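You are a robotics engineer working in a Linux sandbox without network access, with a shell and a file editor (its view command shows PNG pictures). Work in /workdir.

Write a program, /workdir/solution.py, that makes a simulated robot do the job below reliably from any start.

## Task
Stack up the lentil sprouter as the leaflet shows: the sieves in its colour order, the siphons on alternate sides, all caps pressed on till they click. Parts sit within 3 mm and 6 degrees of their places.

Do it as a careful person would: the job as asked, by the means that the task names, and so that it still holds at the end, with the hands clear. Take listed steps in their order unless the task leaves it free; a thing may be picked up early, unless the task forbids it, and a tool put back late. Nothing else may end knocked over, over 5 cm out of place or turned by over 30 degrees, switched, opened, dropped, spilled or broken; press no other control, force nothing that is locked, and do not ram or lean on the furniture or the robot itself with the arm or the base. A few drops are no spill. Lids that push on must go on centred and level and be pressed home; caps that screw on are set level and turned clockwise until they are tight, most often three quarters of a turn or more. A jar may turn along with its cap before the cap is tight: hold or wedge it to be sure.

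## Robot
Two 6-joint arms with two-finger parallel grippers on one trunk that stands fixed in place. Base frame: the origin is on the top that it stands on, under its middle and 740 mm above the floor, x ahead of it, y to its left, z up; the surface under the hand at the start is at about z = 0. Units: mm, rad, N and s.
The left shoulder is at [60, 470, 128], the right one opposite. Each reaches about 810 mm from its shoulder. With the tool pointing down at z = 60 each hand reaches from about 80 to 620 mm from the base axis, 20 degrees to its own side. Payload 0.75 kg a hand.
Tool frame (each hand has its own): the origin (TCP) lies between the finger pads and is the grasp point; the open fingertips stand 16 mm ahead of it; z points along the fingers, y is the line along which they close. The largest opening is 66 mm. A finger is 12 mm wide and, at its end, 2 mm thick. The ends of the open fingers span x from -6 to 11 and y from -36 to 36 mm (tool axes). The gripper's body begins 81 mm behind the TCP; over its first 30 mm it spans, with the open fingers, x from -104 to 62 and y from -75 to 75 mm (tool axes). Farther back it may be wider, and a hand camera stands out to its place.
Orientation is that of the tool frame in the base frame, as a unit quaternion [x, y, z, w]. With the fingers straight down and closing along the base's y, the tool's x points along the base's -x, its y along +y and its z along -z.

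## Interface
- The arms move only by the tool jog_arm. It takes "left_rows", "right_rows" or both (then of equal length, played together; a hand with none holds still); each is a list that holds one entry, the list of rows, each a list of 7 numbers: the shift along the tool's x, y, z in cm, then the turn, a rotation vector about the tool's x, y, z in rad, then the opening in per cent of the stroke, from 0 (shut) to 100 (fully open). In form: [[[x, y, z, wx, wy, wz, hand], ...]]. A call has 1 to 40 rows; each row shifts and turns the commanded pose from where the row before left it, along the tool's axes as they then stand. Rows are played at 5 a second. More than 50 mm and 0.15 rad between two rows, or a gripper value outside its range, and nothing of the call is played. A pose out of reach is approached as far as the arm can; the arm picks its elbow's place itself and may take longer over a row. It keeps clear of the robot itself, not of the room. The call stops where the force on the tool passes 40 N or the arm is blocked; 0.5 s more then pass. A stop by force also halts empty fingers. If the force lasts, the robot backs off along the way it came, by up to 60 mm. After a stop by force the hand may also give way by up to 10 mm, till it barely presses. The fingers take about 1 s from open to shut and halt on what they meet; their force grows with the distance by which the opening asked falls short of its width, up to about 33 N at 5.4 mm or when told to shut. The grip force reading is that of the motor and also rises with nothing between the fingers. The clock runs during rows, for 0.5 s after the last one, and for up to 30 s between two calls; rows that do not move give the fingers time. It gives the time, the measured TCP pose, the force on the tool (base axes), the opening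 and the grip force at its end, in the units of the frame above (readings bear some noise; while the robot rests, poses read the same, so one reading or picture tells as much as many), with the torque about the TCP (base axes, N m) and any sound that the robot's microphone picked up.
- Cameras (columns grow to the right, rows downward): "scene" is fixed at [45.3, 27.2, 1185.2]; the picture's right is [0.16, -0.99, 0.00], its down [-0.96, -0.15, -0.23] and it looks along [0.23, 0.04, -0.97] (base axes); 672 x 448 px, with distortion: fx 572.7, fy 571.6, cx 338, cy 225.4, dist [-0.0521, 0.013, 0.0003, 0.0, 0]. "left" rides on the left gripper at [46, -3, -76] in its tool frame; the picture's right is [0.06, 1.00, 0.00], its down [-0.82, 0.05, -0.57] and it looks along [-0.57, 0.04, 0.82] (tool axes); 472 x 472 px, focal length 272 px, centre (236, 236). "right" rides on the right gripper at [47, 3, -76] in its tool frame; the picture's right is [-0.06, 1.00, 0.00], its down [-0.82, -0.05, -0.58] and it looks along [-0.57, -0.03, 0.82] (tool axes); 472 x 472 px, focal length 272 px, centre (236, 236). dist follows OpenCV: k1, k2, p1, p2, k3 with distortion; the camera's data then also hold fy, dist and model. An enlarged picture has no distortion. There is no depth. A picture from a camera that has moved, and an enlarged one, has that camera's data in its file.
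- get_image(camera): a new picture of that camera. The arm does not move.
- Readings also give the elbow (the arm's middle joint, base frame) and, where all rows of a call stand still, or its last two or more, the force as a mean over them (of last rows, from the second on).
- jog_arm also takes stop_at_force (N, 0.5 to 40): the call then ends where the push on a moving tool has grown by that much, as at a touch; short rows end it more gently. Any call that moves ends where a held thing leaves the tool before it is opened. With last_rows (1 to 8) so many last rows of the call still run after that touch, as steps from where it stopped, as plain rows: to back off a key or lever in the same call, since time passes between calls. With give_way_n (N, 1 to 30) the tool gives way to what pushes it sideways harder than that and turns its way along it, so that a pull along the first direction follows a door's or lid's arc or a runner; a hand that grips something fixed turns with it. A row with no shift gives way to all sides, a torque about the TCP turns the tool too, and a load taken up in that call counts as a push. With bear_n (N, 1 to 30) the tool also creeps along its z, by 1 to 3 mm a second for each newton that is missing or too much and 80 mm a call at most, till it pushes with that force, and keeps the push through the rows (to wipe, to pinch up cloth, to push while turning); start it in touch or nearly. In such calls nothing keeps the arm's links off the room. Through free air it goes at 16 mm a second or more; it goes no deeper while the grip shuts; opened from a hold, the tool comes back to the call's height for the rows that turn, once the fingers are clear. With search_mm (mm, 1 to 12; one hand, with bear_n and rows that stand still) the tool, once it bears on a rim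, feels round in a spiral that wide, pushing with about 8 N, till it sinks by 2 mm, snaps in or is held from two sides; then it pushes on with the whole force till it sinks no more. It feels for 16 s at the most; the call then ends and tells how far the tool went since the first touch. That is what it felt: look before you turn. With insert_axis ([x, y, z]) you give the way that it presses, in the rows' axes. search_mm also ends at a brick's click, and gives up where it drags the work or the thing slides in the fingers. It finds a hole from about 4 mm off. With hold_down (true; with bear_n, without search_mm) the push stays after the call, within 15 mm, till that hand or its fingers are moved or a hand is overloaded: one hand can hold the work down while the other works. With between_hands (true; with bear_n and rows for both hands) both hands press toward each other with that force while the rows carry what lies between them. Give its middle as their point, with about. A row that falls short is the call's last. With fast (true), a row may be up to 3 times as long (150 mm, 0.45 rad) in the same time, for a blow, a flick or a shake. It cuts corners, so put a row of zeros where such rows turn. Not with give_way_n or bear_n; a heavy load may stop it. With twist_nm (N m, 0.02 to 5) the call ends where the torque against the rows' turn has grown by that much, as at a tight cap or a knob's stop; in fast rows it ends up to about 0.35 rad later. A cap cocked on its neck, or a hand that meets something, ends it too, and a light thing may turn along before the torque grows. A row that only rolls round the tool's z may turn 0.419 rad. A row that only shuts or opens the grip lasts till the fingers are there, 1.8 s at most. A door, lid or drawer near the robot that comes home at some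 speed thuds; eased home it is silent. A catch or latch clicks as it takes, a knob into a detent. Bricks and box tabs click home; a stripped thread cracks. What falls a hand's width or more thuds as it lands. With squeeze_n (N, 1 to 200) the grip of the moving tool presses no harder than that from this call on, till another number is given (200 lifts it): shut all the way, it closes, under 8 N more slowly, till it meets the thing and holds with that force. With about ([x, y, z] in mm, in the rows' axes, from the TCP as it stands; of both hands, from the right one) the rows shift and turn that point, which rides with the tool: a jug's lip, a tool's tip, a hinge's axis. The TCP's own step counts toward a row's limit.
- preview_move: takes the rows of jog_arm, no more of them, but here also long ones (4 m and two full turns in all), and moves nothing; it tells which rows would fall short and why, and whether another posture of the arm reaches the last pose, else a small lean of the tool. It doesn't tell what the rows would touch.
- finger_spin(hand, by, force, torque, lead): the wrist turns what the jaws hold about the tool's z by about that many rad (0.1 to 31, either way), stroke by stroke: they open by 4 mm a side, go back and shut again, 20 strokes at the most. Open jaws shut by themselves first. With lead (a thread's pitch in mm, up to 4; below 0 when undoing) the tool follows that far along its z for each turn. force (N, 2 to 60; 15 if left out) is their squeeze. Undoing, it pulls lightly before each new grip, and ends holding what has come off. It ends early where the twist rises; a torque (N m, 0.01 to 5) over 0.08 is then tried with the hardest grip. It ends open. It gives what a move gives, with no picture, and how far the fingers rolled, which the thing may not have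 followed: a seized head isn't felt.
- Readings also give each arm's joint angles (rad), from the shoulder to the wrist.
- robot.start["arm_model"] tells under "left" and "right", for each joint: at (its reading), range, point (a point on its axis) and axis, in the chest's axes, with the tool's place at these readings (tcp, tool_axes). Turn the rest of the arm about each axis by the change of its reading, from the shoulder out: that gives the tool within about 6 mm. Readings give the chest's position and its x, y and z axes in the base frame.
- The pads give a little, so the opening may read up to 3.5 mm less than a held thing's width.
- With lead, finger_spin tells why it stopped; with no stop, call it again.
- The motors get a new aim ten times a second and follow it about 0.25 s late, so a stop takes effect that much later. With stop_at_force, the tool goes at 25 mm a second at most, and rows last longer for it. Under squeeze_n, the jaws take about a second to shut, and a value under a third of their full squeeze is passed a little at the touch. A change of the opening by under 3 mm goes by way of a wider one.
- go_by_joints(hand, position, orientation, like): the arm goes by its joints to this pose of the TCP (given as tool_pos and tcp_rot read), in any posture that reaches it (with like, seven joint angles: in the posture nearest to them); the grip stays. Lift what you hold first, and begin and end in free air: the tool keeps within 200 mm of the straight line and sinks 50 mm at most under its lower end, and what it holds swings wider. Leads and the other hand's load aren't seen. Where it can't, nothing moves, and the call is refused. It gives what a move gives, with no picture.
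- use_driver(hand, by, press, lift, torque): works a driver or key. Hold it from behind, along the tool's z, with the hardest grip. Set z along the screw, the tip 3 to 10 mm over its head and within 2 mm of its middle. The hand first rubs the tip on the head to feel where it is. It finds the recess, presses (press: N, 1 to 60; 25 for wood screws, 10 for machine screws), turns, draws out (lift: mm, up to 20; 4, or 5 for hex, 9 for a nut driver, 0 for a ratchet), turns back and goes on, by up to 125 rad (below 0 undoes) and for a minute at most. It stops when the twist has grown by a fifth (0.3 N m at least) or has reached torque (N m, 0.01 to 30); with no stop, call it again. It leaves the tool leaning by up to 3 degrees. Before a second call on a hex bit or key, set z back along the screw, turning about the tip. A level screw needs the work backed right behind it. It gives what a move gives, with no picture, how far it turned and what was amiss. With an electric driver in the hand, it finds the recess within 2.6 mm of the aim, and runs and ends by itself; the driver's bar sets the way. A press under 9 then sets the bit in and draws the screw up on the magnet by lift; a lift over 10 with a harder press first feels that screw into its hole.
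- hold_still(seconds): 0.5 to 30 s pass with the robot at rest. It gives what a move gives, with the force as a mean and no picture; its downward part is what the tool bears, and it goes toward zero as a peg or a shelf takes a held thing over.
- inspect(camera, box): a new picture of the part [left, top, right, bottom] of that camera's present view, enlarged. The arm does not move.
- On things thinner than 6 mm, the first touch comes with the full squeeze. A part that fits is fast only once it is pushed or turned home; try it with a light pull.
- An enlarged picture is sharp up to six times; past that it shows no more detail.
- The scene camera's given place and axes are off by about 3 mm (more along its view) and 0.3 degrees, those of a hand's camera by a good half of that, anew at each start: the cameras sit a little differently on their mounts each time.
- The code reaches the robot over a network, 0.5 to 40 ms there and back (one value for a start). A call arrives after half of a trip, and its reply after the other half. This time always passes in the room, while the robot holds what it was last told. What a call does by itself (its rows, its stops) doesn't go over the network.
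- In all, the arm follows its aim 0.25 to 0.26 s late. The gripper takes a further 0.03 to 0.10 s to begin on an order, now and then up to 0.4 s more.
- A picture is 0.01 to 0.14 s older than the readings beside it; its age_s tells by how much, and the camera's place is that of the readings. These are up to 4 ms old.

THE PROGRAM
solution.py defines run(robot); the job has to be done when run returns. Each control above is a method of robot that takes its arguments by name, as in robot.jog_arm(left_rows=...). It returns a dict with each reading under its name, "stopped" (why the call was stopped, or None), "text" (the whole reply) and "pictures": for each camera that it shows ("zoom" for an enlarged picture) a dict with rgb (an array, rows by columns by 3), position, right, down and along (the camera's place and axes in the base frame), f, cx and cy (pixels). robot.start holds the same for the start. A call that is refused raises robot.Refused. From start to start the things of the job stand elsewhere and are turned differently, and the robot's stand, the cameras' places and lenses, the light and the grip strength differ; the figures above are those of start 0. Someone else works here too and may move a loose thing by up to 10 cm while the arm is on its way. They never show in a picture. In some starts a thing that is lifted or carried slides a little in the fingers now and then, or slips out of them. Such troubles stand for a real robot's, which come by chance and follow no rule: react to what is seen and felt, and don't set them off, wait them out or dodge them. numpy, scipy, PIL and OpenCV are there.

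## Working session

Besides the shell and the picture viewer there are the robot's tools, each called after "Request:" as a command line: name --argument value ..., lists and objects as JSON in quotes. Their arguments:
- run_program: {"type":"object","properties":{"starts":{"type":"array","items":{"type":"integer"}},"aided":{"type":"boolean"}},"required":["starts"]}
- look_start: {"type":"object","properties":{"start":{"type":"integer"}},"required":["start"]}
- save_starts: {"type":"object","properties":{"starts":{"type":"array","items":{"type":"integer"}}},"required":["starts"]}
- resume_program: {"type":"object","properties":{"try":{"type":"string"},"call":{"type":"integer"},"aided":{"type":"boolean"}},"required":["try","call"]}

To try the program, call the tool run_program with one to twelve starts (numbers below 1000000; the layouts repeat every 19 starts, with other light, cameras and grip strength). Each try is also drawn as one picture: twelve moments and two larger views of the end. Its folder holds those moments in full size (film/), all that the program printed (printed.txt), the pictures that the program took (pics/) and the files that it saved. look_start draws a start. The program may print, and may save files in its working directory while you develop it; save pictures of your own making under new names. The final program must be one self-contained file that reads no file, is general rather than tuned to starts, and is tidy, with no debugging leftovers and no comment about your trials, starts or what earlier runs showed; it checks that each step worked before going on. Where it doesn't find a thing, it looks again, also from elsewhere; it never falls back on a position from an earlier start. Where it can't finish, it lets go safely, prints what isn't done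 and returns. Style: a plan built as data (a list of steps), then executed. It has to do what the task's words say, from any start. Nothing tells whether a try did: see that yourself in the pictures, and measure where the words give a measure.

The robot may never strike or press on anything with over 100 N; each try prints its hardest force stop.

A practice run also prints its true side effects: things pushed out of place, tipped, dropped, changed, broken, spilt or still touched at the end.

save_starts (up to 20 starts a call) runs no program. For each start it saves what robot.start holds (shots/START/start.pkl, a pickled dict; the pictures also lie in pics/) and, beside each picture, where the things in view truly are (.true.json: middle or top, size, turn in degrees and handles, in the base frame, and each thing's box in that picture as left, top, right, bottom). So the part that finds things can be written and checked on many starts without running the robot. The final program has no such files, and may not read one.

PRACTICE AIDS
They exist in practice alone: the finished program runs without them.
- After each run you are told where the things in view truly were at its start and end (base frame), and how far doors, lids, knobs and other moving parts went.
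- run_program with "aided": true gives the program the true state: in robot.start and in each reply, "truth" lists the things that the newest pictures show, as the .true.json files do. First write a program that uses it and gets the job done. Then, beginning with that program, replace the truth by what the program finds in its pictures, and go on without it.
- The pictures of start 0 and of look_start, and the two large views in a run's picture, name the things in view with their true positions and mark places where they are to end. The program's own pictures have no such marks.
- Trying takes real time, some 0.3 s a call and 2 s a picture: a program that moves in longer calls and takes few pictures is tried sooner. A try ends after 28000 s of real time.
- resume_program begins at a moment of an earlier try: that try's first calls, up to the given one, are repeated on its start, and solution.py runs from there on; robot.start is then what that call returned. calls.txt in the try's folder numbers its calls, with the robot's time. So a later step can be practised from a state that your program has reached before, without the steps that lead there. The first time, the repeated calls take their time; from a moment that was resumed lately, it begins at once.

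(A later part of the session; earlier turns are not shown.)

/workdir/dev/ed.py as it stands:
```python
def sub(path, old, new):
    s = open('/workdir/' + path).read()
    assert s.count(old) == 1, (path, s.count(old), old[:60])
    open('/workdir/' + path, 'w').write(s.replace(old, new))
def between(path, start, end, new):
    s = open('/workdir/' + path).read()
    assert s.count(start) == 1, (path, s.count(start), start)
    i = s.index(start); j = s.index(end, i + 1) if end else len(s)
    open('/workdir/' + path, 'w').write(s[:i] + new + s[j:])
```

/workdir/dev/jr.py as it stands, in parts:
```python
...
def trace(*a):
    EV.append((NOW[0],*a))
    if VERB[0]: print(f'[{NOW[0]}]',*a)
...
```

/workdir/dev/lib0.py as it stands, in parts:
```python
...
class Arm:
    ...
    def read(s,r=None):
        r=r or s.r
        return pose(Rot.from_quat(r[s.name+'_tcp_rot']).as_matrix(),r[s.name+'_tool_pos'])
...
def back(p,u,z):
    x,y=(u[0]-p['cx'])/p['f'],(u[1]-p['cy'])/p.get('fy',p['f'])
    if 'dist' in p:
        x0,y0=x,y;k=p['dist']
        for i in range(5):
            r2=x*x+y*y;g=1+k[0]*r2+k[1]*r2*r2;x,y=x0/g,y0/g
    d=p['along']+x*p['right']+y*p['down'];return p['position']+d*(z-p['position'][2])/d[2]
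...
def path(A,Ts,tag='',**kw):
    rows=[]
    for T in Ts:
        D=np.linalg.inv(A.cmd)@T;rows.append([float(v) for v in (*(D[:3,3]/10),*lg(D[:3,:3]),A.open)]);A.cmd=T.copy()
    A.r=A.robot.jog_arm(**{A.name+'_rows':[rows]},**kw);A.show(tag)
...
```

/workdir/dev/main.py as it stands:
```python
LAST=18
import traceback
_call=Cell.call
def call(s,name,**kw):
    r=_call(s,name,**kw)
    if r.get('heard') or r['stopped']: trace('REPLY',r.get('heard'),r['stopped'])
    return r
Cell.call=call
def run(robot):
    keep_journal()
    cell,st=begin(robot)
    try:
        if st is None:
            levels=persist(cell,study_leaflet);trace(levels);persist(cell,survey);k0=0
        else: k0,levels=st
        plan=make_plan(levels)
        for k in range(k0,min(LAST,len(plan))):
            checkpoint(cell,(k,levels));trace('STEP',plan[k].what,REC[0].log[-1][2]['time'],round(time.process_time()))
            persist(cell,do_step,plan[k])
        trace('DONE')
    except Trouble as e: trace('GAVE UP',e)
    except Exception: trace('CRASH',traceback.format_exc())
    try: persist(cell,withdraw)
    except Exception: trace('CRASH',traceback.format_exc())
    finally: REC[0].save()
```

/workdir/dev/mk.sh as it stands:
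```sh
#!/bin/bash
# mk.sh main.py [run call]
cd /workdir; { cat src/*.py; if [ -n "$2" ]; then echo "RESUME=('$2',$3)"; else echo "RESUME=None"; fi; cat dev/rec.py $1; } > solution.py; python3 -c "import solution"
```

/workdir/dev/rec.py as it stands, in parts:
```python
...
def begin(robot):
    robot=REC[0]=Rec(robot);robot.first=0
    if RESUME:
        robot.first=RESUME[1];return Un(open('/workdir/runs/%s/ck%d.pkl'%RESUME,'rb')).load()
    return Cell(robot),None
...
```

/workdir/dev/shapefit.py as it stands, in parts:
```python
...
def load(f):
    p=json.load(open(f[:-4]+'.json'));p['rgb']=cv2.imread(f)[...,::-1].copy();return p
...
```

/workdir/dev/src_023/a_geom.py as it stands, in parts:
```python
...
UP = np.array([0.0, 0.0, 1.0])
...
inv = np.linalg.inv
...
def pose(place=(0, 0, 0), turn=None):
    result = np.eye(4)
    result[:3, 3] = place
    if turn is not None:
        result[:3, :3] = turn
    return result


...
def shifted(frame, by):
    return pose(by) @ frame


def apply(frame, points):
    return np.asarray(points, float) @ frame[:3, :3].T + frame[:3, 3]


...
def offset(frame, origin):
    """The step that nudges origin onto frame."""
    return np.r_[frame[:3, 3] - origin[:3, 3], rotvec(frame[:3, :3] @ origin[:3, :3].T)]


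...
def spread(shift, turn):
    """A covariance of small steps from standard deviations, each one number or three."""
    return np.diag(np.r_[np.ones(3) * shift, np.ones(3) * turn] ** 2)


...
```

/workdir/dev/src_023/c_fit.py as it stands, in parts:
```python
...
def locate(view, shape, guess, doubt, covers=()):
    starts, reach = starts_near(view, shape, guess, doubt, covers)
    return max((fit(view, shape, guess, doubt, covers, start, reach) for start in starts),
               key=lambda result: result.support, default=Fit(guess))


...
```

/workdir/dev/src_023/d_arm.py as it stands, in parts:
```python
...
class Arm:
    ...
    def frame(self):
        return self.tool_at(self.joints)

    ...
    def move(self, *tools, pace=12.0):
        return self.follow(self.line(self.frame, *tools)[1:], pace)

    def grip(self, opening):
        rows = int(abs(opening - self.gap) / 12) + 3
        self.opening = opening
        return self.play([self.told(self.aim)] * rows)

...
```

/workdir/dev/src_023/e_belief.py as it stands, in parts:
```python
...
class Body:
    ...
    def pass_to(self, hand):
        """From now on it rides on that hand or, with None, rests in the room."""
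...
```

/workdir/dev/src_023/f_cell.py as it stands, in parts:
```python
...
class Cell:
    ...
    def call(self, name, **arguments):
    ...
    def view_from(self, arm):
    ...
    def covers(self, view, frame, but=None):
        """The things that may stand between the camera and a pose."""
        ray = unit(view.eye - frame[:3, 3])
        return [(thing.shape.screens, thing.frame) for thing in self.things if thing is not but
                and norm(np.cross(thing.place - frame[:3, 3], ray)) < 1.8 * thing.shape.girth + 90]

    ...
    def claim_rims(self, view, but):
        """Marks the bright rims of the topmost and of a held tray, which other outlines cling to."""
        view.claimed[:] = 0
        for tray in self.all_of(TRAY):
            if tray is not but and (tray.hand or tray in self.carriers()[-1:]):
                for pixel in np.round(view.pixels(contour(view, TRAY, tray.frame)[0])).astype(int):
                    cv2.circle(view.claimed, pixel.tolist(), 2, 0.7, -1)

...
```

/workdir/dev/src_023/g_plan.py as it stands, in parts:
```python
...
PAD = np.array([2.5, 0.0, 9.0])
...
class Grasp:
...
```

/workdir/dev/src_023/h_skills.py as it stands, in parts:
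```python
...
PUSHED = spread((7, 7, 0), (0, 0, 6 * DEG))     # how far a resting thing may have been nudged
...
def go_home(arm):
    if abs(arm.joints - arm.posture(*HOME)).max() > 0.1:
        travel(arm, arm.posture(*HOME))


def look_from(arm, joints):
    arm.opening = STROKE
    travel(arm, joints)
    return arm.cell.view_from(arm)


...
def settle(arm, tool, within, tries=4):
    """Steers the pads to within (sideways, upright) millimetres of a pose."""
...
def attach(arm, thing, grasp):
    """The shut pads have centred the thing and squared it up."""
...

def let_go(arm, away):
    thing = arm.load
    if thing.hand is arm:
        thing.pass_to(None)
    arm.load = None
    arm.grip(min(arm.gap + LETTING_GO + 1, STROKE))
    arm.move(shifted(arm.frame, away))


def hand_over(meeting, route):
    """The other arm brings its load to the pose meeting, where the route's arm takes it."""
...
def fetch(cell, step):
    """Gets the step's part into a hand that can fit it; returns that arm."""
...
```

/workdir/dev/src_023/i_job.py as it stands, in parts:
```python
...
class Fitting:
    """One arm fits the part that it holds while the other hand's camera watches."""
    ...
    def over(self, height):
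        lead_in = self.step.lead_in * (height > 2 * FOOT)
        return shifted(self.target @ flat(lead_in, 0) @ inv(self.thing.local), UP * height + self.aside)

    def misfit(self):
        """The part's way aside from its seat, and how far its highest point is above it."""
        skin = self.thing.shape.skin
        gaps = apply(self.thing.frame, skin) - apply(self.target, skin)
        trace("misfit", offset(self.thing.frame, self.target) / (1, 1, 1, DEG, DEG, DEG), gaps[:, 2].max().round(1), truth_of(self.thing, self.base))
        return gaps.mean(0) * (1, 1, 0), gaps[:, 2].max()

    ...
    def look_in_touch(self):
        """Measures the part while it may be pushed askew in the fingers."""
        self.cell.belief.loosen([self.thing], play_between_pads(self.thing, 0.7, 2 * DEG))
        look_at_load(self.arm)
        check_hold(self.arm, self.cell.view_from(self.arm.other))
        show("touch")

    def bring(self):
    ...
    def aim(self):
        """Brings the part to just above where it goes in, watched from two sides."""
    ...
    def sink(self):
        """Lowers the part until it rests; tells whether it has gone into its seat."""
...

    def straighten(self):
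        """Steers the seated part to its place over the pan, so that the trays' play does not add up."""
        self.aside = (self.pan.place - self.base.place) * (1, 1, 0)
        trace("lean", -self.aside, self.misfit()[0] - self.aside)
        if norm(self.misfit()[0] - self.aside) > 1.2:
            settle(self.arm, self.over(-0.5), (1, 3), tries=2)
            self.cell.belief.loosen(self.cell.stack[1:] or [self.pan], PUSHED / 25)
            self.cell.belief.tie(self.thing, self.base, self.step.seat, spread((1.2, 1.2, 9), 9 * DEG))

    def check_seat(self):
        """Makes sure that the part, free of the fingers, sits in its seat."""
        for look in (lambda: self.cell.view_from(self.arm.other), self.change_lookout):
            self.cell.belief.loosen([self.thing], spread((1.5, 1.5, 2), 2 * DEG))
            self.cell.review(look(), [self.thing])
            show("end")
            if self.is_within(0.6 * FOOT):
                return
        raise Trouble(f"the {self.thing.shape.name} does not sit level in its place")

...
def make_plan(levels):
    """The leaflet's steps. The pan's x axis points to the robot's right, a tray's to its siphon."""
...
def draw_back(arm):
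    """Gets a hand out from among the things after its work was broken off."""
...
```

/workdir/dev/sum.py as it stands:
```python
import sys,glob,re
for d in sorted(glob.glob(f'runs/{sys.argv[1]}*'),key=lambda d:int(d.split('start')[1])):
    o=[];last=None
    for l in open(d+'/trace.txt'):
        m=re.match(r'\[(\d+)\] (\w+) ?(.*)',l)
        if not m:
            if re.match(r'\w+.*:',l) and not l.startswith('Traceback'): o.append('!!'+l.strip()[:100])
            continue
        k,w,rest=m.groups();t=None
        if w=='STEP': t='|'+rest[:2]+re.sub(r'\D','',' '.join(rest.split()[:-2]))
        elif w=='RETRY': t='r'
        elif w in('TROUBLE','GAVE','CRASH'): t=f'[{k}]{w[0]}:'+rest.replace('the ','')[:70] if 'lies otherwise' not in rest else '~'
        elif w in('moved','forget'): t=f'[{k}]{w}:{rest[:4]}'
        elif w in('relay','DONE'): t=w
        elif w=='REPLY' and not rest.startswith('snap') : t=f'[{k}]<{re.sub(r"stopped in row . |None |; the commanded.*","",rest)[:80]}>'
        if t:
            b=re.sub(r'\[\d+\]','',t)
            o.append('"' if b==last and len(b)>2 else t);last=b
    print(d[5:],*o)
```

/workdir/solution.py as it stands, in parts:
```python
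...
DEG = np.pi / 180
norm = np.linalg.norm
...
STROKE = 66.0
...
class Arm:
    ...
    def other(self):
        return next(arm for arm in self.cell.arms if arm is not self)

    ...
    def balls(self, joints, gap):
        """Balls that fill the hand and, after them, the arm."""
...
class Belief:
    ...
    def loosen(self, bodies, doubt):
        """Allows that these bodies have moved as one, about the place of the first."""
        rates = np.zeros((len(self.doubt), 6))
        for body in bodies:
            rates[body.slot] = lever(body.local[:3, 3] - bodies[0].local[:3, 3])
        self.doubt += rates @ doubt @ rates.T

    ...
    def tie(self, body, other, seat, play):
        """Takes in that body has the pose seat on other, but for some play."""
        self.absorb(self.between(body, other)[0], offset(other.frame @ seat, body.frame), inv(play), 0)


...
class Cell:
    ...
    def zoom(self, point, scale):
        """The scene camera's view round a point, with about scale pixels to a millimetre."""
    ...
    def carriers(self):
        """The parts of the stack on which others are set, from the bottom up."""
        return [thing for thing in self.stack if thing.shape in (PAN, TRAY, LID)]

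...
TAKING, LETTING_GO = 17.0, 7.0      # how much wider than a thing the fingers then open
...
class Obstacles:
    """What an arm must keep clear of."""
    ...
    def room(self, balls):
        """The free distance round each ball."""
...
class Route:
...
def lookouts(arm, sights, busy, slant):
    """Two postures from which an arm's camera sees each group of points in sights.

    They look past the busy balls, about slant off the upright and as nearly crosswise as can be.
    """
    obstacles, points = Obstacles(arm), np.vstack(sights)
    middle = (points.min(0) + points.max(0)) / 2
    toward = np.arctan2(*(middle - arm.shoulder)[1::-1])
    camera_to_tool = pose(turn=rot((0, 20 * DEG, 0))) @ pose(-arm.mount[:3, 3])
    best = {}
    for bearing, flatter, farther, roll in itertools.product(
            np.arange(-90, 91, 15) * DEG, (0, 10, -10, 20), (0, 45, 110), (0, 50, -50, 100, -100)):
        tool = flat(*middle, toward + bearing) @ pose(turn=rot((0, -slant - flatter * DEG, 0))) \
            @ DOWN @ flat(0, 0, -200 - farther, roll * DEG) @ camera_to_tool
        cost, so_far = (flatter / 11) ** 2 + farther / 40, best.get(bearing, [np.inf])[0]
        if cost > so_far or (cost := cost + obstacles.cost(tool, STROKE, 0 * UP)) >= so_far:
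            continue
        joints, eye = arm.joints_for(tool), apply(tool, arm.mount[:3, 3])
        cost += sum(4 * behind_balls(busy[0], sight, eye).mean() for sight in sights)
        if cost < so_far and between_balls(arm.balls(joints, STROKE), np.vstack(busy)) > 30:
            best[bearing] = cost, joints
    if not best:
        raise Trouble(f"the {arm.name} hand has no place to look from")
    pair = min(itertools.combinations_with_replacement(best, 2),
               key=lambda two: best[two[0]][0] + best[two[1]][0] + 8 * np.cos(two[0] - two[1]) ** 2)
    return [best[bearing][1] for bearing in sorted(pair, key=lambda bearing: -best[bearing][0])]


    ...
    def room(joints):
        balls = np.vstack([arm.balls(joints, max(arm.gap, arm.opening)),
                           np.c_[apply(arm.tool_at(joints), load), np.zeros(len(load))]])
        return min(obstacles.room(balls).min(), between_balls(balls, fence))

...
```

```bash
cd /workdir && cat > dev/sv2.py <<'E'
import sys,glob,re,pickle,numpy as np
from scipy.spatial.transform import Rotation as R
np.set_printoptions(precision=1,suppress=True,linewidth=200)
for d in sorted(glob.glob(f'runs/{sys.argv[1]}*')):
    L=pickle.load(open(d+'/log.pkl','rb'));step=None
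    for l in open(d+'/trace.txt'):
        m=re.match(r'\[(\d+)\] (\w+) ?(.*)',l)
        if not m: continue
        k,w,rest=int(m[1]),m[2],m[3]
        if w=='STEP': step=rest;k0=None
        if not step or 'sieve' not in step: continue
        if w=='touch': k0=k
        if w=='end' and k0 and k-k0==3:
            s=[[t['centre'] for t in L[j][2]['truth'] if t['name'].startswith(step.split()[0])] for j in(k0,k)]
            if not all(s): continue
            h=list(L[k-2][1])[0].split('_')[0];a,b=L[k0-2][2],L[k-2][2];M=R.from_quat(a[h+'_tcp_rot']).as_matrix()
            print(d[14:],step[:3],'sieve',np.subtract(s[1][0],s[0][0]),'tool',np.subtract(b[h+'_tool_pos'],a[h+'_tool_pos']),'y',M[:2,1],'z',M[:2,2],'gap',b[h+'_finger_gap'])
E
python3 dev/sv2.py 022 | sed 's/\[ */[/g; s/  */ /g; s/ \]/]/g';python3 dev/sv2.py 021_start6 | sed 's/\[ */[/g; s/  */ /g; s/ \]/]/g'
```

```text
58 pur sieve [1. 2. 0.] tool [0.4 -0.6 0.] y [-0.2 -1.] z [0.3 -0.1] gap 18.3
59 gre sieve [0. 1. 0.] tool [0.3 0.2 -0.3] y [0.8 0.6] z [0.1 -0.1] gap 18.5
59 ora sieve [0. 0. 0.] tool [0.2 -0.1 0.2] y [1. 0.3] z [0.1 -0.3] gap 18.5
59 blu sieve [1. 1. 0.] tool [0. -0.3 0.2] y [-0.2 -1.] z [0.3 -0.1] gap 18.6
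59 yel sieve [-2. 0. 0.] tool [0.7 0.5 0.] y [1. 0.3] z [0.1 -0.4] gap 18.6
60 yel sieve [1. -2. 0.] tool [0.5 0.2 0.1] y [-0.2 -1.] z [0.3 -0.1] gap 18.2
61 gre sieve [0. 0. 0.] tool [0.1 -0.1 0.] y [0.5 0.9] z [-0. 0.] gap 18.4
61 blu sieve [0. 0. -1.] tool [0.2 -0.5 -0.2] y [1. 0.3] z [0. 0.] gap 18.3
61 pur sieve [0. 0. -1.] tool [-0.1 0.9 0.1] y [-1. 0.] z [0. -0.2] gap 18.3
64 ora sieve [-1. -1. 0.] tool [1.3 1.3 -0.4] y [0.7 0.7] z [0.1 -0.2] gap 18.4
65 ora sieve [0. 1. 0.] tool [-0.2 0.5 -1.6] y [-1. -0.] z [0. -0.1] gap 18.3
65 pur sieve [-2. 0. -1.] tool [0.4 -0.5 -0.9] y [-1. 0.] z [0. -0.2] gap 18.5
66 gre sieve [-2. -1. 0.] tool [0.9 0.6 0.1] y [0.6 0.8] z [-0. 0.] gap 18.5
66 blu sieve [0. 0. 0.] tool [0. 0.1 0.] y [0.1 -1.] z [0.1 0.] gap 18.6
74 ora sieve [-3. 0. 0.] tool [0.1 0. 0.1] y [1. 0.] z [-0. 0.3] gap 18.7
74 blu sieve [0. 0. -1.] tool [-0.9 -0.2 -1.3] y [-0.1 -1.] z [0.2 -0.1] gap 18.4
74 yel sieve [-1. 0. 0.] tool [1.3 -0.4 -0.3] y [-1. -0.1] z [0. -0.5] gap 18.4
74 pur sieve [0. 0. 0.] tool [0.6 1.2 0.1] y [-0.1 -1.] z [0.4 -0.1] gap 18.5
```

```bash
cd /workdir && grep -E "STEP .* sieve" runs/022_start74/trace.txt runs/022_start59/trace.txt; cat > dev/x1.py <<'E'
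import traceback
def run(robot):
    cell,(k0,levels)=begin(robot);step=make_plan(levels)[k0]
    for _ in range(3):
        try: arm=fetch(cell,step);break
        except Trouble as e: trace(e)
    F=Fitting(arm,step);F.bring();F.aim();F.sink();thing,grasp=arm.load,arm.grasp
    def where():
        v=cell.view_from(arm.other);v.camera=v.lens.frame
        o=[]
        for t,fr in((thing,F.target),(F.base,F.base.frame)):
            cell.claim_rims(v,but=t)
            f=locate(v,t.shape,fr,spread((1.5,1.5,.1),(.002,.002,.03)),cell.covers(v,fr,t));o+=list(offset(f.pose,fr)[:2])
        return np.array(o)
    try:
      for i in range(12):
        mode='abc'[i%3]
        settle(arm,F.over(-1.0),(1,3),tries=2)
        a=where();p0=arm.frame[:3,3]
        thing.pass_to(None);arm.load=None
        if mode=='a': arm.grip(arm.gap+8)
        if mode=='b': arm.grip(arm.gap+20)
        if mode=='c':
            g=arm.gap;cell.call('jog_arm',**{arm.name+'_rows':[[[0]*6+[100*(g+d)/66] for d in(-4,-3,-2,-1,0,1,2,3,5,8,12,16,20,20)]]});arm.opening=g+20
        b=where();p1=arm.frame[:3,3]
        arm.move(shifted(arm.frame,UP*58))
        c=where();print(mode,'at',a,'open',b-a,'hand',p1-p0,'retreat',c-b)
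        F.check_seat()
        g=Grasp(inv(thing.frame)@pose(apply(thing.frame,(0,0,15)),arm.frame[:3,:3])@pose(-PAD),12,(),0)
        settle(arm,thing.frame@g.tool,(1.5,2));arm.grip(0);attach(arm,thing,g);arm.move(F.over(6));arm.move(F.over(-1.5),pace=3);F.look_in_touch()
    except Exception: print(traceback.format_exc())
E
ls runs/022_start74/ck* | tr '\n' ' '
```

```text
runs/022_start74/trace.txt:[63] STEP green sieve 145.1 71
runs/022_start74/trace.txt:[145] STEP orange sieve 319.9 90
runs/022_start74/trace.txt:[218] STEP blue sieve 468.4 108
runs/022_start74/trace.txt:[300] STEP yellow sieve 634.0 123
runs/022_start74/trace.txt:[390] STEP purple sieve 805.6 136
runs/022_start59/trace.txt:[52] STEP green sieve 129.0 83
runs/022_start59/trace.txt:[125] STEP orange sieve 282.4 102
runs/022_start59/trace.txt:[207] STEP blue sieve 452.1 126
runs/022_start59/trace.txt:[278] STEP yellow sieve 601.5 142
runs/022_start59/trace.txt:[356] STEP purple sieve 762.6 153
runs/022_start74/ck121.pkl runs/022_start74/ck145.pkl runs/022_start74/ck173.pkl runs/022_start74/ck196.pkl runs/022_start74/ck218.pkl runs/022_start74/ck248.pkl runs/022_start74/ck277.pkl runs/022_start74/ck300.pkl runs/022_start74/ck345.pkl runs/022_start74/ck367.pkl runs/022_start74/ck390.pkl runs/022_start74/ck40.pkl runs/022_start74/ck418.pkl runs/022_start74/ck446.pkl runs/022_start74/ck487.pkl runs/022_start74/ck522.pkl runs/022_start74/ck63.pkl runs/022_start74/ck97.pkl 
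```

```bash
cd /workdir && bash dev/mk.sh dev/x1.py 022_start74 145
```

```text
(no output)
```

Request:
resume_program --try "022_start74" --call 145 --aided true

```text
start 74: the program crashed; ended at 330 s after 3 calls; force stops 0; side effects: none; picture: runs/024_start74/film.png
truly, at the start (base frame, mm): drip pan middle [393.0, -1.0, 20.0], turned -90.0 degrees; sprouting tray middle [191.0, -268.0, 20.0], turned 29.0 degrees; green seed sieve middle [362.0, 188.0, 9.0], turned -79.0 degrees; sprouting tray middle [257.0, -418.0, 20.0], turned -54.0 degrees; orange seed sieve middle [105.0, -61.0, 9.0], turned 17.0 degrees; sprouting tray middle [322.0, -177.0, 20.0], turned -89.0 degrees; blue seed sieve middle [298.0, 447.0, 9.0], turned 125.0 degrees; sprouting tray middle [437.0, -362.0, 20.0], turned -58.0 degrees; yellow seed sieve middle [474.0, 415.0, 9.0], turned -64.0 degrees; sprouting tray middle [509.0, -211.0, 20.0], turned -94.0 degrees; purple seed sieve middle [153.0, 303.0, 9.0], turned -101.0 degrees; sprouter lid middle [605.0, -313.0, 15.0], turned 54.0 degrees; watering funnel middle [253.0, -13.0, 21.0], turned -68.0 degrees; siphon cap middle [252.0, 162.0, 9.0], turned 53.0 degrees; siphon cap middle [196.0, 150.0, 9.0], turned 153.0 degrees; siphon cap middle [136.0, 171.0, 9.0], turned -127.0 degrees
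truly, at the end (base frame, mm): drip pan middle [393.0, -1.0, 20.0], turned -90.0 degrees; sprouting tray middle [191.0, -268.0, 20.0], turned 29.0 degrees; green seed sieve middle [395.0, 16.0, 49.0], turned -90.0 degrees; sprouting tray middle [257.0, -418.0, 20.0], turned -54.0 degrees; orange seed sieve middle [105.0, -61.0, 9.0], turned 17.0 degrees; sprouting tray middle [393.0, -1.0, 53.0], turned -90.0 degrees; blue seed sieve middle [298.0, 447.0, 9.0], turned 125.0 degrees; sprouting tray middle [393.0, -2.0, 86.0], turned 90.0 degrees; yellow seed sieve middle [474.0, 415.0, 9.0], turned -64.0 degrees; sprouting tray middle [509.0, -211.0, 20.0], turned -94.0 degrees; purple seed sieve middle [153.0, 303.0, 9.0], turned -101.0 degrees; sprouter lid middle [605.0, -313.0, 15.0], turned 54.0 degrees; watering funnel middle [253.0, -13.0, 21.0], turned -68.0 degrees; siphon cap middle [252.0, 162.0, 9.0], turned 53.0 degrees; siphon cap middle [136.0, 171.0, 9.0], turned -127.0 degrees; siphon cap middle [296.0, 283.0, 9.0], turned -24.0 degrees
Traceback (most recent call last):
  File "solution.py", line 2120, in run
    try: arm=fetch(cell,step);break
             ~~~~~^^^^^^^^^^^
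  File "solution.py", line 1723, in fetch
    take(thing, route)
    ~~~~^^^^^^^^^^^^^^
  File "solution.py", line 1600, in take
    close_on(route.arm, thing, route.grasp, UP)
    ~~~~~~~~^^^^^^^^^^^^^^^^^^^^^^^^^^^^^^^^^^^
  File "solution.py", line 1585, in close_on
    check(0.62)
    ~~~~~^^^^^^
  File "solution.py", line 1575, in check
    show("take")
    ~~~~^^^^^^^^
  File "solution.py", line 2058, in show
    trace(tag,'H' if view.lens.hand else 'S',*['%s %.2f/%.2f'%(t.shape.name[:5],f.support,f.share) for t,f in fits.items()])
                     ^^^^^^^^^
AttributeError: 'NoneType' object has no attribute 'lens'
```

```bash
cd /workdir && sed -i 's/    cell,(k0,levels)=begin/    keep_journal();cell,(k0,levels)=begin/' dev/x1.py && bash dev/mk.sh dev/x1.py 022_start74 145
```

```text
(no output)
```

Request:
resume_program --try "022_start74" --call 145 --aided true

```text
start 74: the program ran to its end; ended at 553 s after 189 calls; force stops 0; side effects: sprout bed is still touched; picture: runs/025_start74/film.png
truly, at the start (base frame, mm): drip pan middle [393.0, -1.0, 20.0], turned -90.0 degrees; sprouting tray middle [191.0, -268.0, 20.0], turned 29.0 degrees; green seed sieve middle [362.0, 188.0, 9.0], turned -79.0 degrees; sprouting tray middle [257.0, -418.0, 20.0], turned -54.0 degrees; orange seed sieve middle [105.0, -61.0, 9.0], turned 17.0 degrees; sprouting tray middle [322.0, -177.0, 20.0], turned -89.0 degrees; blue seed sieve middle [298.0, 447.0, 9.0], turned 125.0 degrees; sprouting tray middle [437.0, -362.0, 20.0], turned -58.0 degrees; yellow seed sieve middle [474.0, 415.0, 9.0], turned -64.0 degrees; sprouting tray middle [509.0, -211.0, 20.0], turned -94.0 degrees; purple seed sieve middle [153.0, 303.0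, 9.0], turned -101.0 degrees; sprouter lid middle [605.0, -313.0, 15.0], turned 54.0 degrees; watering funnel middle [253.0, -13.0, 21.0], turned -68.0 degrees; siphon cap middle [252.0, 162.0, 9.0], turned 53.0 degrees; siphon cap middle [196.0, 150.0, 9.0], turned 153.0 degrees; siphon cap middle [136.0, 171.0, 9.0], turned -127.0 degrees
truly, at the end (base frame, mm): drip pan middle [393.0, -1.0, 20.0], turned -90.0 degrees; sprouting tray middle [191.0, -268.0, 20.0], turned 29.0 degrees; green seed sieve middle [394.0, 16.0, 49.0], turned -90.0 degrees; sprouting tray middle [257.0, -418.0, 20.0], turned -54.0 degrees; orange seed sieve middle [393.0, -19.0, 84.0], turned -91.0 degrees; sprouting tray middle [393.0, -1.0, 53.0], turned -90.0 degrees; blue seed sieve middle [298.0, 447.0, 9.0], turned 125.0 degrees; sprouting tray middle [393.0, -1.0, 86.0], turned 90.0 degrees; yellow seed sieve middle [474.0, 415.0, 9.0], turned -64.0 degrees; sprouting tray middle [509.0, -211.0, 20.0], turned -94.0 degrees; purple seed sieve middle [153.0, 303.0, 9.0], turned -101.0 degrees; sprouter lid middle [605.0, -313.0, 15.0], turned 54.0 degrees; watering funnel middle [253.0, -13.0, 21.0], turned -68.0 degrees; siphon cap middle [252.0, 162.0, 9.0], turned 53.0 degrees; siphon cap middle [196.0, 150.0, 9.0], turned 153.0 degrees; siphon cap middle [136.0, 171.0, 9.0], turned -127.0 degrees
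a at [-0.8   0.11  0.02  0.22] open [-0.14  0.64 -0.28  0.15] hand [-0.   0.1 -0.1] retreat [ 0.02 -0.14  0.02  0.  ]
b at [0.05 1.63 0.06 1.39] open [ 0.06 -0.28  0.04 -0.07] hand [-0.1 -0.1 -0.1] retreat [-0.48 -0.76  0.01 -0.37]
c at [ 0.92  0.82  1.03 -0.11] open [ 0.01  0.03 -0.15  0.01] hand [-0.1  0.1 -0. ] retreat [-0.03 -0.01  0.33  1.68]
a at [-0.23  0.7   0.7   1.45] open [ 0.16  0.46  0.07 -0.06] hand [-0.   0.1  0. ] retreat [-0.07  0.14 -0.06  0.03]
b at [-0.66  0.14 -0.09  0.87] open [0.33 0.56 0.03 0.02] hand [-0.   0.1  0. ] retreat [-0.16 -0.1  -0.06 -0.02]
c at [ 0.62  0.85 -0.17  0.  ] open [ 0.2  -0.06  0.08 -0.08] hand [-0.1  0.1  0.1] retreat [-0.26  0.07 -0.25  0.03]
a at [-0.12 -0.32 -0.08  0.07] open [0.35 0.37 0.03 0.04] hand [-0.1  0.  -0. ] retreat [-0.05  0.05 -0.05 -0.  ]
b at [ 0.82 -0.14 -0.03  0.39] open [ 0.2   0.41  0.05 -0.01] hand [-0.1  0.1  0.1] retreat [ 0.02 -0.02 -0.05  0.  ]
c at [-0.25 -0.46  0.01  0.16] open [ 0.13  0.19  0.09 -0.02] hand [-0.1  0.1  0.1] retreat [ 0.08 -0.01 -0.05  0.01]
a at [0.69 0.45 0.02 0.68] open [0.14 0.24 0.05 0.01] hand [-0.1  0.2  0. ] retreat [ 0.03 -0.03 -0.04  0.01]
b at [-1.23  1.01 -0.16  0.86] open [ 0.28  0.32  0.01 -0.01] hand [-0.   -0.    0.11] retreat [ 0.01 -0.04 -0.07  0.01]
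c at [ 0.01  0.71 -0.37  0.77] open [ 0.34  0.23  0.03 -0.02] hand [ 0.1 -0.   0.3] retreat [-0.13 -0.08 -0.09  0.02]
```

```bash
cd /workdir && python3 - <<'E'
import sys; sys.path.insert(0,'dev')
from ed import *
sub('src/h_skills.py','''def let_go(arm, away):
    thing = arm.load
    if thing.hand is arm:
        thing.pass_to(None)
    arm.load = None
    arm.grip(min(arm.gap + LETTING_GO + 1, STROKE))
''','''def let_go(arm, away):
    """Opens the fingers, widely where there is room, and draws them back."""
    thing, obstacles = arm.load, Obstacles(arm, [arm.load])
    if thing.hand is arm:
        thing.pass_to(None)
    arm.load = None
    openings = np.minimum(arm.gap + LETTING_GO + np.arange(1, 14, 3), STROKE)
    arm.grip(max((gap for gap in openings if obstacles.room(arm.balls(arm.joints, gap)).min() > 3),
                 default=openings[0]))
''')
between('src/i_job.py','    def straighten(self):','    def check_seat','''    def straighten(self):
        """Steers the seated part to its place over the pan, so that the trays' play does not add up.

        A sieve lies loose and cannot draw its tray along, so it goes to the middle of its bed.
        """
        self.aside = (self.pan.place - self.base.place) * (1, 1, 0) * (not self.step.lead_in)
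        trace("lean", -self.aside, self.misfit()[0] - self.aside)
        if norm(self.misfit()[0] - self.aside) > 1.2:
            settle(self.arm, self.over(-0.5), (1, 3), tries=2)
            self.cell.belief.loosen(self.cell.stack[1:] or [self.pan], PUSHED / 25)
            self.cell.belief.tie(self.thing, self.base, self.step.seat, spread((1.2, 1.2, 9), 9 * DEG))

''')
s=open('dev/main.py').read()
s=s.replace("        trace('DONE')\n","""        trace('DONE')
        lid,pan=cell.carriers()[-1],cell.stack[0]
        for arm in cell.arms: draw_back(arm)
        for arm in cell.arms:
            go_home(arm.other)
            for slant,far,z in((48,0,0),(62,0,0),(62,80,-20),(72,80,-20)):
                FAR[0]=far
                try:
                  for j in lookouts(arm,[apply(lid.frame,lid.shape.skin)+UP*z],[arm.other.balls(arm.other.joints,66)],slant*DEG):
                    look_from(arm,j);trace('LEANVIEW',arm.name,slant,far)
                except Trouble as e: trace('no',e)
        for arm in cell.arms: go_home(arm)
        cell.zoom(pan.place+UP*100,2);trace('LEANVIEW','scene',0,0)
""")
open('dev/main3.py','w').write('FAR=[0]\n'+s)
E
bash dev/mk.sh dev/main3.py && sed -i 's/-200 - farther, roll/-200 - FAR[0] - farther, roll/' solution.py && grep -c "FAR\[0\]" solution.py
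```

```text
2
```

Request:
run_program --starts '[86,87,88,89,90,91,92,93,94]' --aided true

```text
start 86: the program ran to its end; ended at 1212 s after 555 calls; force stops 0; side effects: none; picture: runs/026_start86/film.png
truly, at the start (base frame, mm): drip pan middle [393.0, 70.0, 20.0], turned -90.0 degrees; sprouting tray middle [124.0, -102.0, 20.0], turned -51.0 degrees; green seed sieve middle [137.0, 208.0, 9.0], turned -104.0 degrees; sprouting tray middle [233.0, -304.0, 20.0], turned 41.0 degrees; orange seed sieve middle [302.0, 214.0, 9.0], turned -100.0 degrees; sprouting tray middle [395.0, -150.0, 20.0], turned -86.0 degrees; blue seed sieve middle [417.0, 447.0, 9.0], turned -135.0 degrees; sprouting tray middle [411.0, -408.0, 20.0], turned -154.0 degrees; yellow seed sieve middle [468.0, 267.0, 9.0], turned -75.0 degrees; sprouting tray middle [600.0, -153.0, 20.0], turned -47.0 degrees; purple seed sieve middle [211.0, 408.0, 9.0], turned -8.0 degrees; sprouter lid middle [560.0, -268.0, 15.0], turned 142.0 degrees; watering funnel middle [243.0, -13.0, 21.0], turned -104.0 degrees; siphon cap middle [361.0, 282.0, 9.0], turned 61.0 degrees; siphon cap middle [308.0, -35.0, 9.0], turned -99.0 degrees; siphon cap middle [200.0, 33.0, 9.0], turned -146.0 degrees
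truly, at the end (base frame, mm): drip pan middle [393.0, 70.0, 20.0], turned -90.0 degrees; sprouting tray middle [393.0, 69.0, 152.0], turned 90.0 degrees; green seed sieve middle [391.0, 87.0, 49.0], turned -90.0 degrees; sprouting tray middle [393.0, 69.0, 185.0], turned -91.0 degrees; orange seed sieve middle [391.0, 51.0, 82.0], turned -90.0 degrees; sprouting tray middle [393.0, 69.0, 86.0], turned 90.0 degrees; blue seed sieve middle [392.0, 87.0, 115.0], turned 90.0 degrees; sprouting tray middle [393.0, 69.0, 53.0], turned -90.0 degrees; yellow seed sieve middle [391.0, 51.0, 148.0], turned -90.0 degrees; sprouting tray middle [393.0, 69.0, 119.0], turned -90.0 degrees; purple seed sieve middle [393.0, 87.0, 181.0], turned 90.0 degrees; sprouter lid middle [392.0, 70.0, 213.0], turned -91.0 degrees; watering funnel middle [393.0, 106.0, 229.0], turned 73.0 degrees; siphon cap middle [393.0, 27.0, 116.0], turned -168.0 degrees; siphon cap middle [393.0, 27.0, 50.0], turned -168.0 degrees; siphon cap middle [393.0, 111.0, 149.0], turned 179.0 degrees

start 87: the program ran to its end; ended at 1415 s after 640 calls; force stops 0; side effects: none; picture: runs/026_start87/film.png
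truly, at the start (base frame, mm): 
truly, at the end (base frame, mm): drip pan middle [393.0, -1.0, 20.0], turned -90.0 degrees; sprouting tray middle [394.0, -1.0, 185.0], turned -90.0 degrees; green seed sieve middle [391.0, 16.0, 49.0], turned -90.0 degrees; sprouting tray middle [393.0, 0.0, 53.0], turned -90.0 degrees; orange seed sieve middle [393.0, -17.0, 82.0], turned -90.0 degrees; sprouting tray middle [393.0, 0.0, 86.0], turned 90.0 degrees; blue seed sieve middle [393.0, 18.0, 115.0], turned -90.0 degrees; sprouting tray middle [393.0, -1.0, 152.0], turned 90.0 degrees; yellow seed sieve middle [392.0, -19.0, 148.0], turned -90.0 degrees; sprouting tray middle [393.0, -1.0, 119.0], turned -90.0 degrees; purple seed sieve middle [392.0, 15.0, 181.0], turned 90.0 degrees; sprouter lid middle [394.0, -2.0, 213.0], turned -90.0 degrees; watering funnel middle [394.0, 34.0, 229.0], turned -4.0 degrees; vent cap middle [210.0, 470.0, 8.0], turned -29.0 degrees

start 88: the program ran to its end; ended at 1165 s after 541 calls; force stops 0; side effects: none; picture: runs/026_start88/film.png
truly, at the start (base frame, mm): 
truly, at the end (base frame, mm): drip pan middle [393.0, 70.0, 20.0], turned -90.0 degrees; sprouting tray middle [393.0, 68.0, 185.0], turned -90.0 degrees; green seed sieve middle [392.0, 85.0, 49.0], turned -90.0 degrees; sprouting tray middle [392.0, 69.0, 152.0], turned 90.0 degrees; orange seed sieve middle [394.0, 50.0, 82.0], turned 90.0 degrees; sprouting tray middle [392.0, 69.0, 119.0], turned -90.0 degrees; blue seed sieve middle [392.0, 86.0, 115.0], turned 90.0 degrees; sprouting tray middle [393.0, 69.0, 86.0], turned 90.0 degrees; yellow seed sieve middle [391.0, 50.0, 148.0], turned -90.0 degrees; sprouting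 tray middle [393.0, 69.0, 53.0], turned -90.0 degrees; purple seed sieve middle [393.0, 85.0, 181.0], turned 90.0 degrees; sprouter lid middle [393.0, 68.0, 213.0], turned -90.0 degrees; watering funnel middle [393.0, 105.0, 229.0], turned 59.0 degrees; siphon cap middle [392.0, 111.0, 149.0], turned 127.0 degrees; siphon cap middle [393.0, 27.0, 50.0], turned -100.0 degrees; siphon cap middle [392.0, 26.0, 182.0], turned 179.0 degrees

start 89: the program ran to its end; ended at 1208 s after 563 calls; force stops 0; side effects: none; picture: runs/026_start89/film.png
truly, at the start (base frame, mm): 
truly, at the end (base frame, mm): drip pan middle [393.0, -1.0, 20.0], turned -90.0 degrees; sprouting tray middle [394.0, 0.0, 53.0], turned -90.0 degrees; green seed sieve middle [392.0, 16.0, 49.0], turned -90.0 degrees; sprouting tray middle [393.0, -1.0, 86.0], turned 90.0 degrees; orange seed sieve middle [393.0, -19.0, 82.0], turned -90.0 degrees; sprouting tray middle [393.0, 0.0, 119.0], turned -90.0 degrees; blue seed sieve middle [393.0, 17.0, 115.0], turned 90.0 degrees; sprouting tray middle [393.0, 0.0, 152.0], turned 90.0 degrees; yellow seed sieve middle [393.0, -18.0, 148.0], turned -90.0 degrees; sprouting tray middle [394.0, -1.0, 185.0], turned -90.0 degrees; purple seed sieve middle [394.0, 18.0, 181.0], turned -90.0 degrees; sprouter lid middle [393.0, -1.0, 213.0], turned -91.0 degrees; watering funnel middle [394.0, 35.0, 229.0], turned 177.0 degrees; siphon cap middle [393.0, -43.0, 182.0], turned -18.0 degrees; siphon cap middle [393.0, -42.0, 116.0], turned -88.0 degrees; siphon cap middle [394.0, 41.0, 83.0], turned -4.0 degrees

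start 90: the program ran to its end; ended at 1269 s after 602 calls; force stops 0; side effects: none; picture: runs/026_start90/film.png
truly, at the start (base frame, mm): 
truly, at the end (base frame, mm): drip pan middle [393.0, 0.0, 20.0], turned -90.0 degrees; sprouting tray middle [394.0, 1.0, 86.0], turned 90.0 degrees; green seed sieve middle [392.0, 16.0, 49.0], turned -90.0 degrees; sprouting tray middle [394.0, 1.0, 185.0], turned -90.0 degrees; orange seed sieve middle [395.0, -16.0, 82.0], turned -90.0 degrees; sprouting tray middle [393.0, 0.0, 53.0], turned -90.0 degrees; blue seed sieve middle [393.0, 17.0, 115.0], turned -90.0 degrees; sprouting tray middle [394.0, 1.0, 152.0], turned 90.0 degrees; yellow seed sieve middle [392.0, -18.0, 148.0], turned -90.0 degrees; sprouting tray middle [394.0, 1.0, 119.0], turned -90.0 degrees; purple seed sieve middle [393.0, 19.0, 181.0], turned 90.0 degrees; sprouter lid middle [394.0, 1.0, 213.0], turned -90.0 degrees; watering funnel middle [394.0, 37.0, 229.0], turned -126.0 degrees; siphon cap middle [394.0, 43.0, 83.0], turned -69.0 degrees; siphon cap middle [394.0, -41.0, 116.0], turned 170.0 degrees; siphon cap middle [394.0, 43.0, 149.0], turned -94.0 degrees

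start 91: the program ran to its end; ended at 1153 s after 542 calls; force stops 0; side effects: none; picture: runs/026_start91/film.png
truly, at the start (base frame, mm): 
truly, at the end (base frame, mm): drip pan middle [393.0, 70.0, 20.0], turned -90.0 degrees; sprouting tray middle [393.0, 71.0, 185.0], turned -90.0 degrees; green seed sieve middle [394.0, 88.0, 49.0], turned -90.0 degrees; sprouting tray middle [393.0, 70.0, 152.0], turned 90.0 degrees; orange seed sieve middle [393.0, 52.0, 82.0], turned 90.0 degrees; sprouting tray middle [394.0, 70.0, 53.0], turned -90.0 degrees; blue seed sieve middle [393.0, 87.0, 115.0], turned 89.0 degrees; sprouting tray middle [393.0, 69.0, 86.0], turned 90.0 degrees; yellow seed sieve middle [391.0, 52.0, 148.0], turned -90.0 degrees; sprouting tray middle [393.0, 70.0, 119.0], turned -90.0 degrees; purple seed sieve middle [394.0, 90.0, 181.0], turned 90.0 degrees; sprouter lid middle [393.0, 71.0, 213.0], turned -90.0 degrees; watering funnel middle [393.0, 107.0, 229.0], turned 31.0 degrees; siphon cap middle [393.0, 111.0, 83.0], turned 63.0 degrees; siphon cap middle [393.0, 112.0, 149.0], turned 178.0 degrees; vent cap middle [393.0, 31.0, 218.0], turned -120.0 degrees

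start 92: the program ran to its end; ended at 1172 s after 554 calls; force stops 0; side effects: none; picture: runs/026_start92/film.png
truly, at the start (base frame, mm): 
truly, at the end (base frame, mm): drip pan middle [393.0, -1.0, 20.0], turned -90.0 degrees; sprouting tray middle [392.0, -1.0, 86.0], turned 90.0 degrees; green seed sieve middle [391.0, 15.0, 49.0], turned -90.0 degrees; sprouting tray middle [392.0, -2.0, 185.0], turned -90.0 degrees; orange seed sieve middle [393.0, -18.0, 82.0], turned -90.0 degrees; sprouting tray middle [393.0, -1.0, 53.0], turned -90.0 degrees; blue seed sieve middle [393.0, 15.0, 115.0], turned 90.0 degrees; sprouting tray middle [392.0, -2.0, 152.0], turned 90.0 degrees; yellow seed sieve middle [391.0, -20.0, 148.0], turned -90.0 degrees; sprouting tray middle [392.0, -1.0, 119.0], turned -90.0 degrees; purple seed sieve middle [393.0, 15.0, 181.0], turned 90.0 degrees; sprouter lid middle [393.0, -2.0, 213.0], turned -90.0 degrees; watering funnel middle [393.0, 34.0, 229.0], turned -151.0 degrees; siphon cap middle [392.0, 41.0, 83.0], turned -38.0 degrees; siphon cap middle [392.0, 40.0, 149.0], turned 102.0 degrees; siphon cap middle [393.0, -44.0, 182.0], turned 12.0 degrees

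start 93: the program ran to its end; ended at 1277 s after 586 calls; force stops 0; side effects: none; picture: runs/026_start93/film.png
truly, at the start (base frame, mm): drip pan middle [393.0, -1.0, 20.0], turned -90.0 degrees; sprouting tray middle [191.0, -268.0, 20.0], turned 29.0 degrees; green seed sieve middle [362.0, 188.0, 9.0], turned -79.0 degrees; sprouting tray middle [257.0, -418.0, 20.0], turned -54.0 degrees; orange seed sieve middle [105.0, -61.0, 9.0], turned 17.0 degrees; sprouting tray middle [322.0, -177.0, 20.0], turned -89.0 degrees; blue seed sieve middle [298.0, 447.0, 9.0], turned 125.0 degrees; sprouting tray middle [437.0, -362.0, 20.0], turned -58.0 degrees; yellow seed sieve middle [474.0, 415.0, 9.0], turned -64.0 degrees; sprouting tray middle [509.0, -211.0, 20.0], turned -94.0 degrees; purple seed sieve middle [153.0, 303.0, 9.0], turned -101.0 degrees; sprouter lid middle [605.0, -313.0, 15.0], turned 54.0 degrees; watering funnel middle [253.0, -13.0, 21.0], turned -68.0 degrees; siphon cap middle [252.0, 162.0, 9.0], turned 53.0 degrees; siphon cap middle [196.0, 150.0, 9.0], turned 153.0 degrees; siphon cap middle [136.0, 171.0, 9.0], turned -127.0 degrees
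truly, at the end (base frame, mm): drip pan middle [393.0, -1.0, 20.0], turned -90.0 degrees; sprouting tray middle [393.0, -2.0, 185.0], turned -90.0 degrees; green seed sieve middle [391.0, 15.0, 49.0], turned -90.0 degrees; sprouting tray middle [392.0, -2.0, 152.0], turned 90.0 degrees; orange seed sieve middle [392.0, -18.0, 82.0], turned -89.0 degrees; sprouting tray middle [393.0, -1.0, 53.0], turned -90.0 degrees; blue seed sieve middle [392.0, 17.0, 115.0], turned -90.0 degrees; sprouting tray middle [392.0, -1.0, 86.0], turned 90.0 degrees; yellow seed sieve middle [391.0, -21.0, 148.0], turned -90.0 degrees; sprouting tray middle [392.0, -1.0, 119.0], turned -90.0 degrees; purple seed sieve middle [391.0, 15.0, 181.0], turned 90.0 degrees; sprouter lid middle [393.0, -2.0, 213.0], turned -90.0 degrees; watering funnel middle [392.0, 34.0, 229.0], turned 17.0 degrees; siphon cap middle [392.0, 41.0, 83.0], turned 22.0 degrees; siphon cap middle [392.0, 40.0, 149.0], turned -117.0 degrees; siphon cap middle [393.0, -44.0, 182.0], turned 26.0 degrees

start 94: the program ran to its end; ended at 1217 s after 565 calls; force stops 0; side effects: none; picture: runs/026_start94/film.png
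truly, at the start (base frame, mm): drip pan middle [393.0, -1.0, 20.0], turned -90.0 degrees; sprouting tray middle [133.0, -72.0, 20.0], turned 145.0 degrees; green seed sieve middle [243.0, 392.0, 9.0], turned -4.0 degrees; sprouting tray middle [255.0, -294.0, 20.0], turned 155.0 degrees; orange seed sieve middle [279.0, 98.0, 9.0], turned -140.0 degrees; sprouting tray middle [398.0, -203.0, 20.0], turned -91.0 degrees; blue seed sieve middle [442.0, 484.0, 9.0], turned -92.0 degrees; sprouting tray middle [348.0, -458.0, 20.0], turned -159.0 degrees; yellow seed sieve middle [475.0, 138.0, 9.0], turned -86.0 degrees; sprouting tray middle [512.0, -231.0, 20.0], turned -100.0 degrees; purple seed sieve middle [335.0, 263.0, 9.0], turned -83.0 degrees; sprouter lid middle [631.0, -380.0, 15.0], turned 116.0 degrees; watering funnel middle [281.0, -72.0, 21.0], turned -96.0 degrees; siphon cap middle [109.0, 284.0, 9.0], turned -83.0 degrees; siphon cap middle [143.0, 49.0, 9.0], turned -3.0 degrees; siphon cap middle [179.0, 200.0, 9.0], turned -66.0 degrees
truly, at the end (base frame, mm): drip pan middle [393.0, -1.0, 20.0], turned -90.0 degrees; sprouting tray middle [393.0, 0.0, 86.0], turned 90.0 degrees; green seed sieve middle [392.0, 17.0, 49.0], turned 90.0 degrees; sprouting tray middle [394.0, 0.0, 185.0], turned -91.0 degrees; orange seed sieve middle [394.0, -17.0, 82.0], turned -90.0 degrees; sprouting tray middle [393.0, 0.0, 53.0], turned -90.0 degrees; blue seed sieve middle [394.0, 19.0, 115.0], turned 89.0 degrees; sprouting tray middle [393.0, 1.0, 152.0], turned 89.0 degrees; yellow seed sieve middle [392.0, -18.0, 148.0], turned -91.0 degrees; sprouting tray middle [393.0, 0.0, 119.0], turned -91.0 degrees; purple seed sieve middle [395.0,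 17.0, 181.0], turned 89.0 degrees; sprouter lid middle [394.0, 0.0, 213.0], turned -91.0 degrees; watering funnel middle [395.0, 36.0, 229.0], turned -55.0 degrees; siphon cap middle [394.0, 43.0, 149.0], turned -53.0 degrees; siphon cap middle [393.0, 42.0, 83.0], turned -13.0 degrees; vent cap middle [394.0, -40.0, 218.0], turned 82.0 degrees
```

```bash
cd /workdir && python3 dev/sum.py 026; grep -n "vent" runs/026_start87/trace.txt | grep -E "add|forget|STEP|route" | cut -c1-150 | head -20
```

```text
026_start86 |tr1 |gr |si1 |tr2 [121]moved:tray |or [153]moved:oran |si2 [170]moved:siph |tr3 |bl |si3 |tr4 |ye ~ |si4 [326]moved:tray |tr5 [348]moved:tray |pu ~ |si5 |li [437]moved:lid  |fu [452]forget:funn [452]T:funnel is not where it was seen |ve DONE
026_start87 |tr1 |gr ~ |si1 |tr2 r |or [188]moved:oran r |si2 |tr3 |bl [268]moved:blue |si3 |tr4 [322]moved:tray |ye ~ |si4 relay |tr5 |pu ~ |si5 |li [498]forget:lid  [498]T:lid is not where it was seen [513]moved:tray |fu |ve [559]T:no arm can bring vent cap to its place " [560]forget:vent [560]T:no arm can bring vent cap to its place [580]forget:vent [580]T:no arm can bring vent cap to its place [601]forget:vent [601]T:no arm can bring vent cap to its place [620]forget:vent [620]T:no arm can bring vent cap to its place [639]forget:vent [639]T:no arm can bring vent cap to its place [639]G:UP no arm can bring vent cap to its place
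026_start88 |tr1 |gr [74]moved:gree |si1 |tr2 |or [151]moved:oran |si2 [169]moved:siph |tr3 |bl ~ |si3 |tr4 |ye ~ |si4 |tr5 |pu ~ |si5 |li |fu |ve DONE
026_start89 |tr1 |gr ~ |si1 [97]moved:tray |tr2 [108]forget:tray [108]T:tray is not where it was seen |or |si2 [179]moved:siph |tr3 |bl ~ |si3 |tr4 |ye ~ |si4 relay |tr5 |pu |si5 |li |fu |ve DONE
026_start90 |tr1 |gr ~ |si1 |tr2 |or |si2 |tr3 |bl [217]forget:blue [217]T:blue sieve is not where it was seen [231]moved:tray [241]moved:blue r [244]moved:blue |si3 |tr4 [293]moved:tray r |ye |si4 relay |tr5 |pu |si5 |li [472]moved:tray |fu |ve relay DONE
026_start91 |tr1 |gr ~ |si1 |tr2 |or [148]moved:oran |si2 |tr3 [182]forget:tray [182]T:tray is not where it was seen |bl ~ |si3 [247]moved:siph |tr4 |ye ~ |si4 |tr5 |pu |si5 |li |fu |ve DONE
026_start92 |tr1 [38]<(right hand): the held thing left the tool> [38]T:right arm stopped short [38]forget:tray |gr |si1 |tr2 [119]forget:tray [119]T:tray is not where it was seen |or ~ [169]moved:oran |si2 |tr3 |bl |si3 |tr4 [282]moved:tray |ye |si4 |tr5 |pu ~ |si5 |li |fu |ve DONE
026_start93 |tr1 [34]moved:tray |gr ~ [66]moved:tray |si1 |tr2 |or |si2 |tr3 [199]moved:tray r [205]moved:tray |bl ~ |si3 |tr4 |ye ~ [325]moved:yell |si4 |tr5 [360]moved:tray |pu |si5 |li relay |fu |ve [515]T:vent cap cannot be brought to its place as it is held DONE
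026_start94 |tr1 |gr ~ |si1 |tr2 |or [153]moved:oran |si2 [169]moved:siph |tr3 |bl ~ |si3 |tr4 |ye ~ [304]moved:yell |si4 relay |tr5 |pu ~ |si5 |li |fu |ve relay DONE
29:[35] add vent cap [44.96 13.94  0.  ]
525:[559] STEP vent cap 1124.5 173
526:[559] route vent cap [45.09 13.21 -0.  ] inf None
528:[560] route vent cap [45.09 13.21 -0.  ] inf None
530:[560] route vent cap [45.09 13.21 -0.  ] inf None
531:[560] forget vent cap [45.09 13.21 -0.  ]
545:[580] add vent cap [44.55 27.33  0.  ]
547:[580] route vent cap [44.53 27.68 -0.  ] inf None
548:[580] forget vent cap [44.53 27.68 -0.  ]
562:[601] add vent cap [44.84 20.72  0.  ]
564:[601] route vent cap [44.88 20.84 -0.  ] inf None
565:[601] forget vent cap [44.88 20.84 -0.  ]
579:[620] add vent cap [45.09 16.83  0.  ]
581:[620] route vent cap [44.78 17.35 -0.  ] inf None
582:[620] forget vent cap [44.78 17.35 -0.  ]
596:[639] add vent cap [44.56 25.19  0.  ]
598:[639] route vent cap [44.35 20.74 -0.  ] inf None
599:[639] forget vent cap [44.35 20.74 -0.  ]
```

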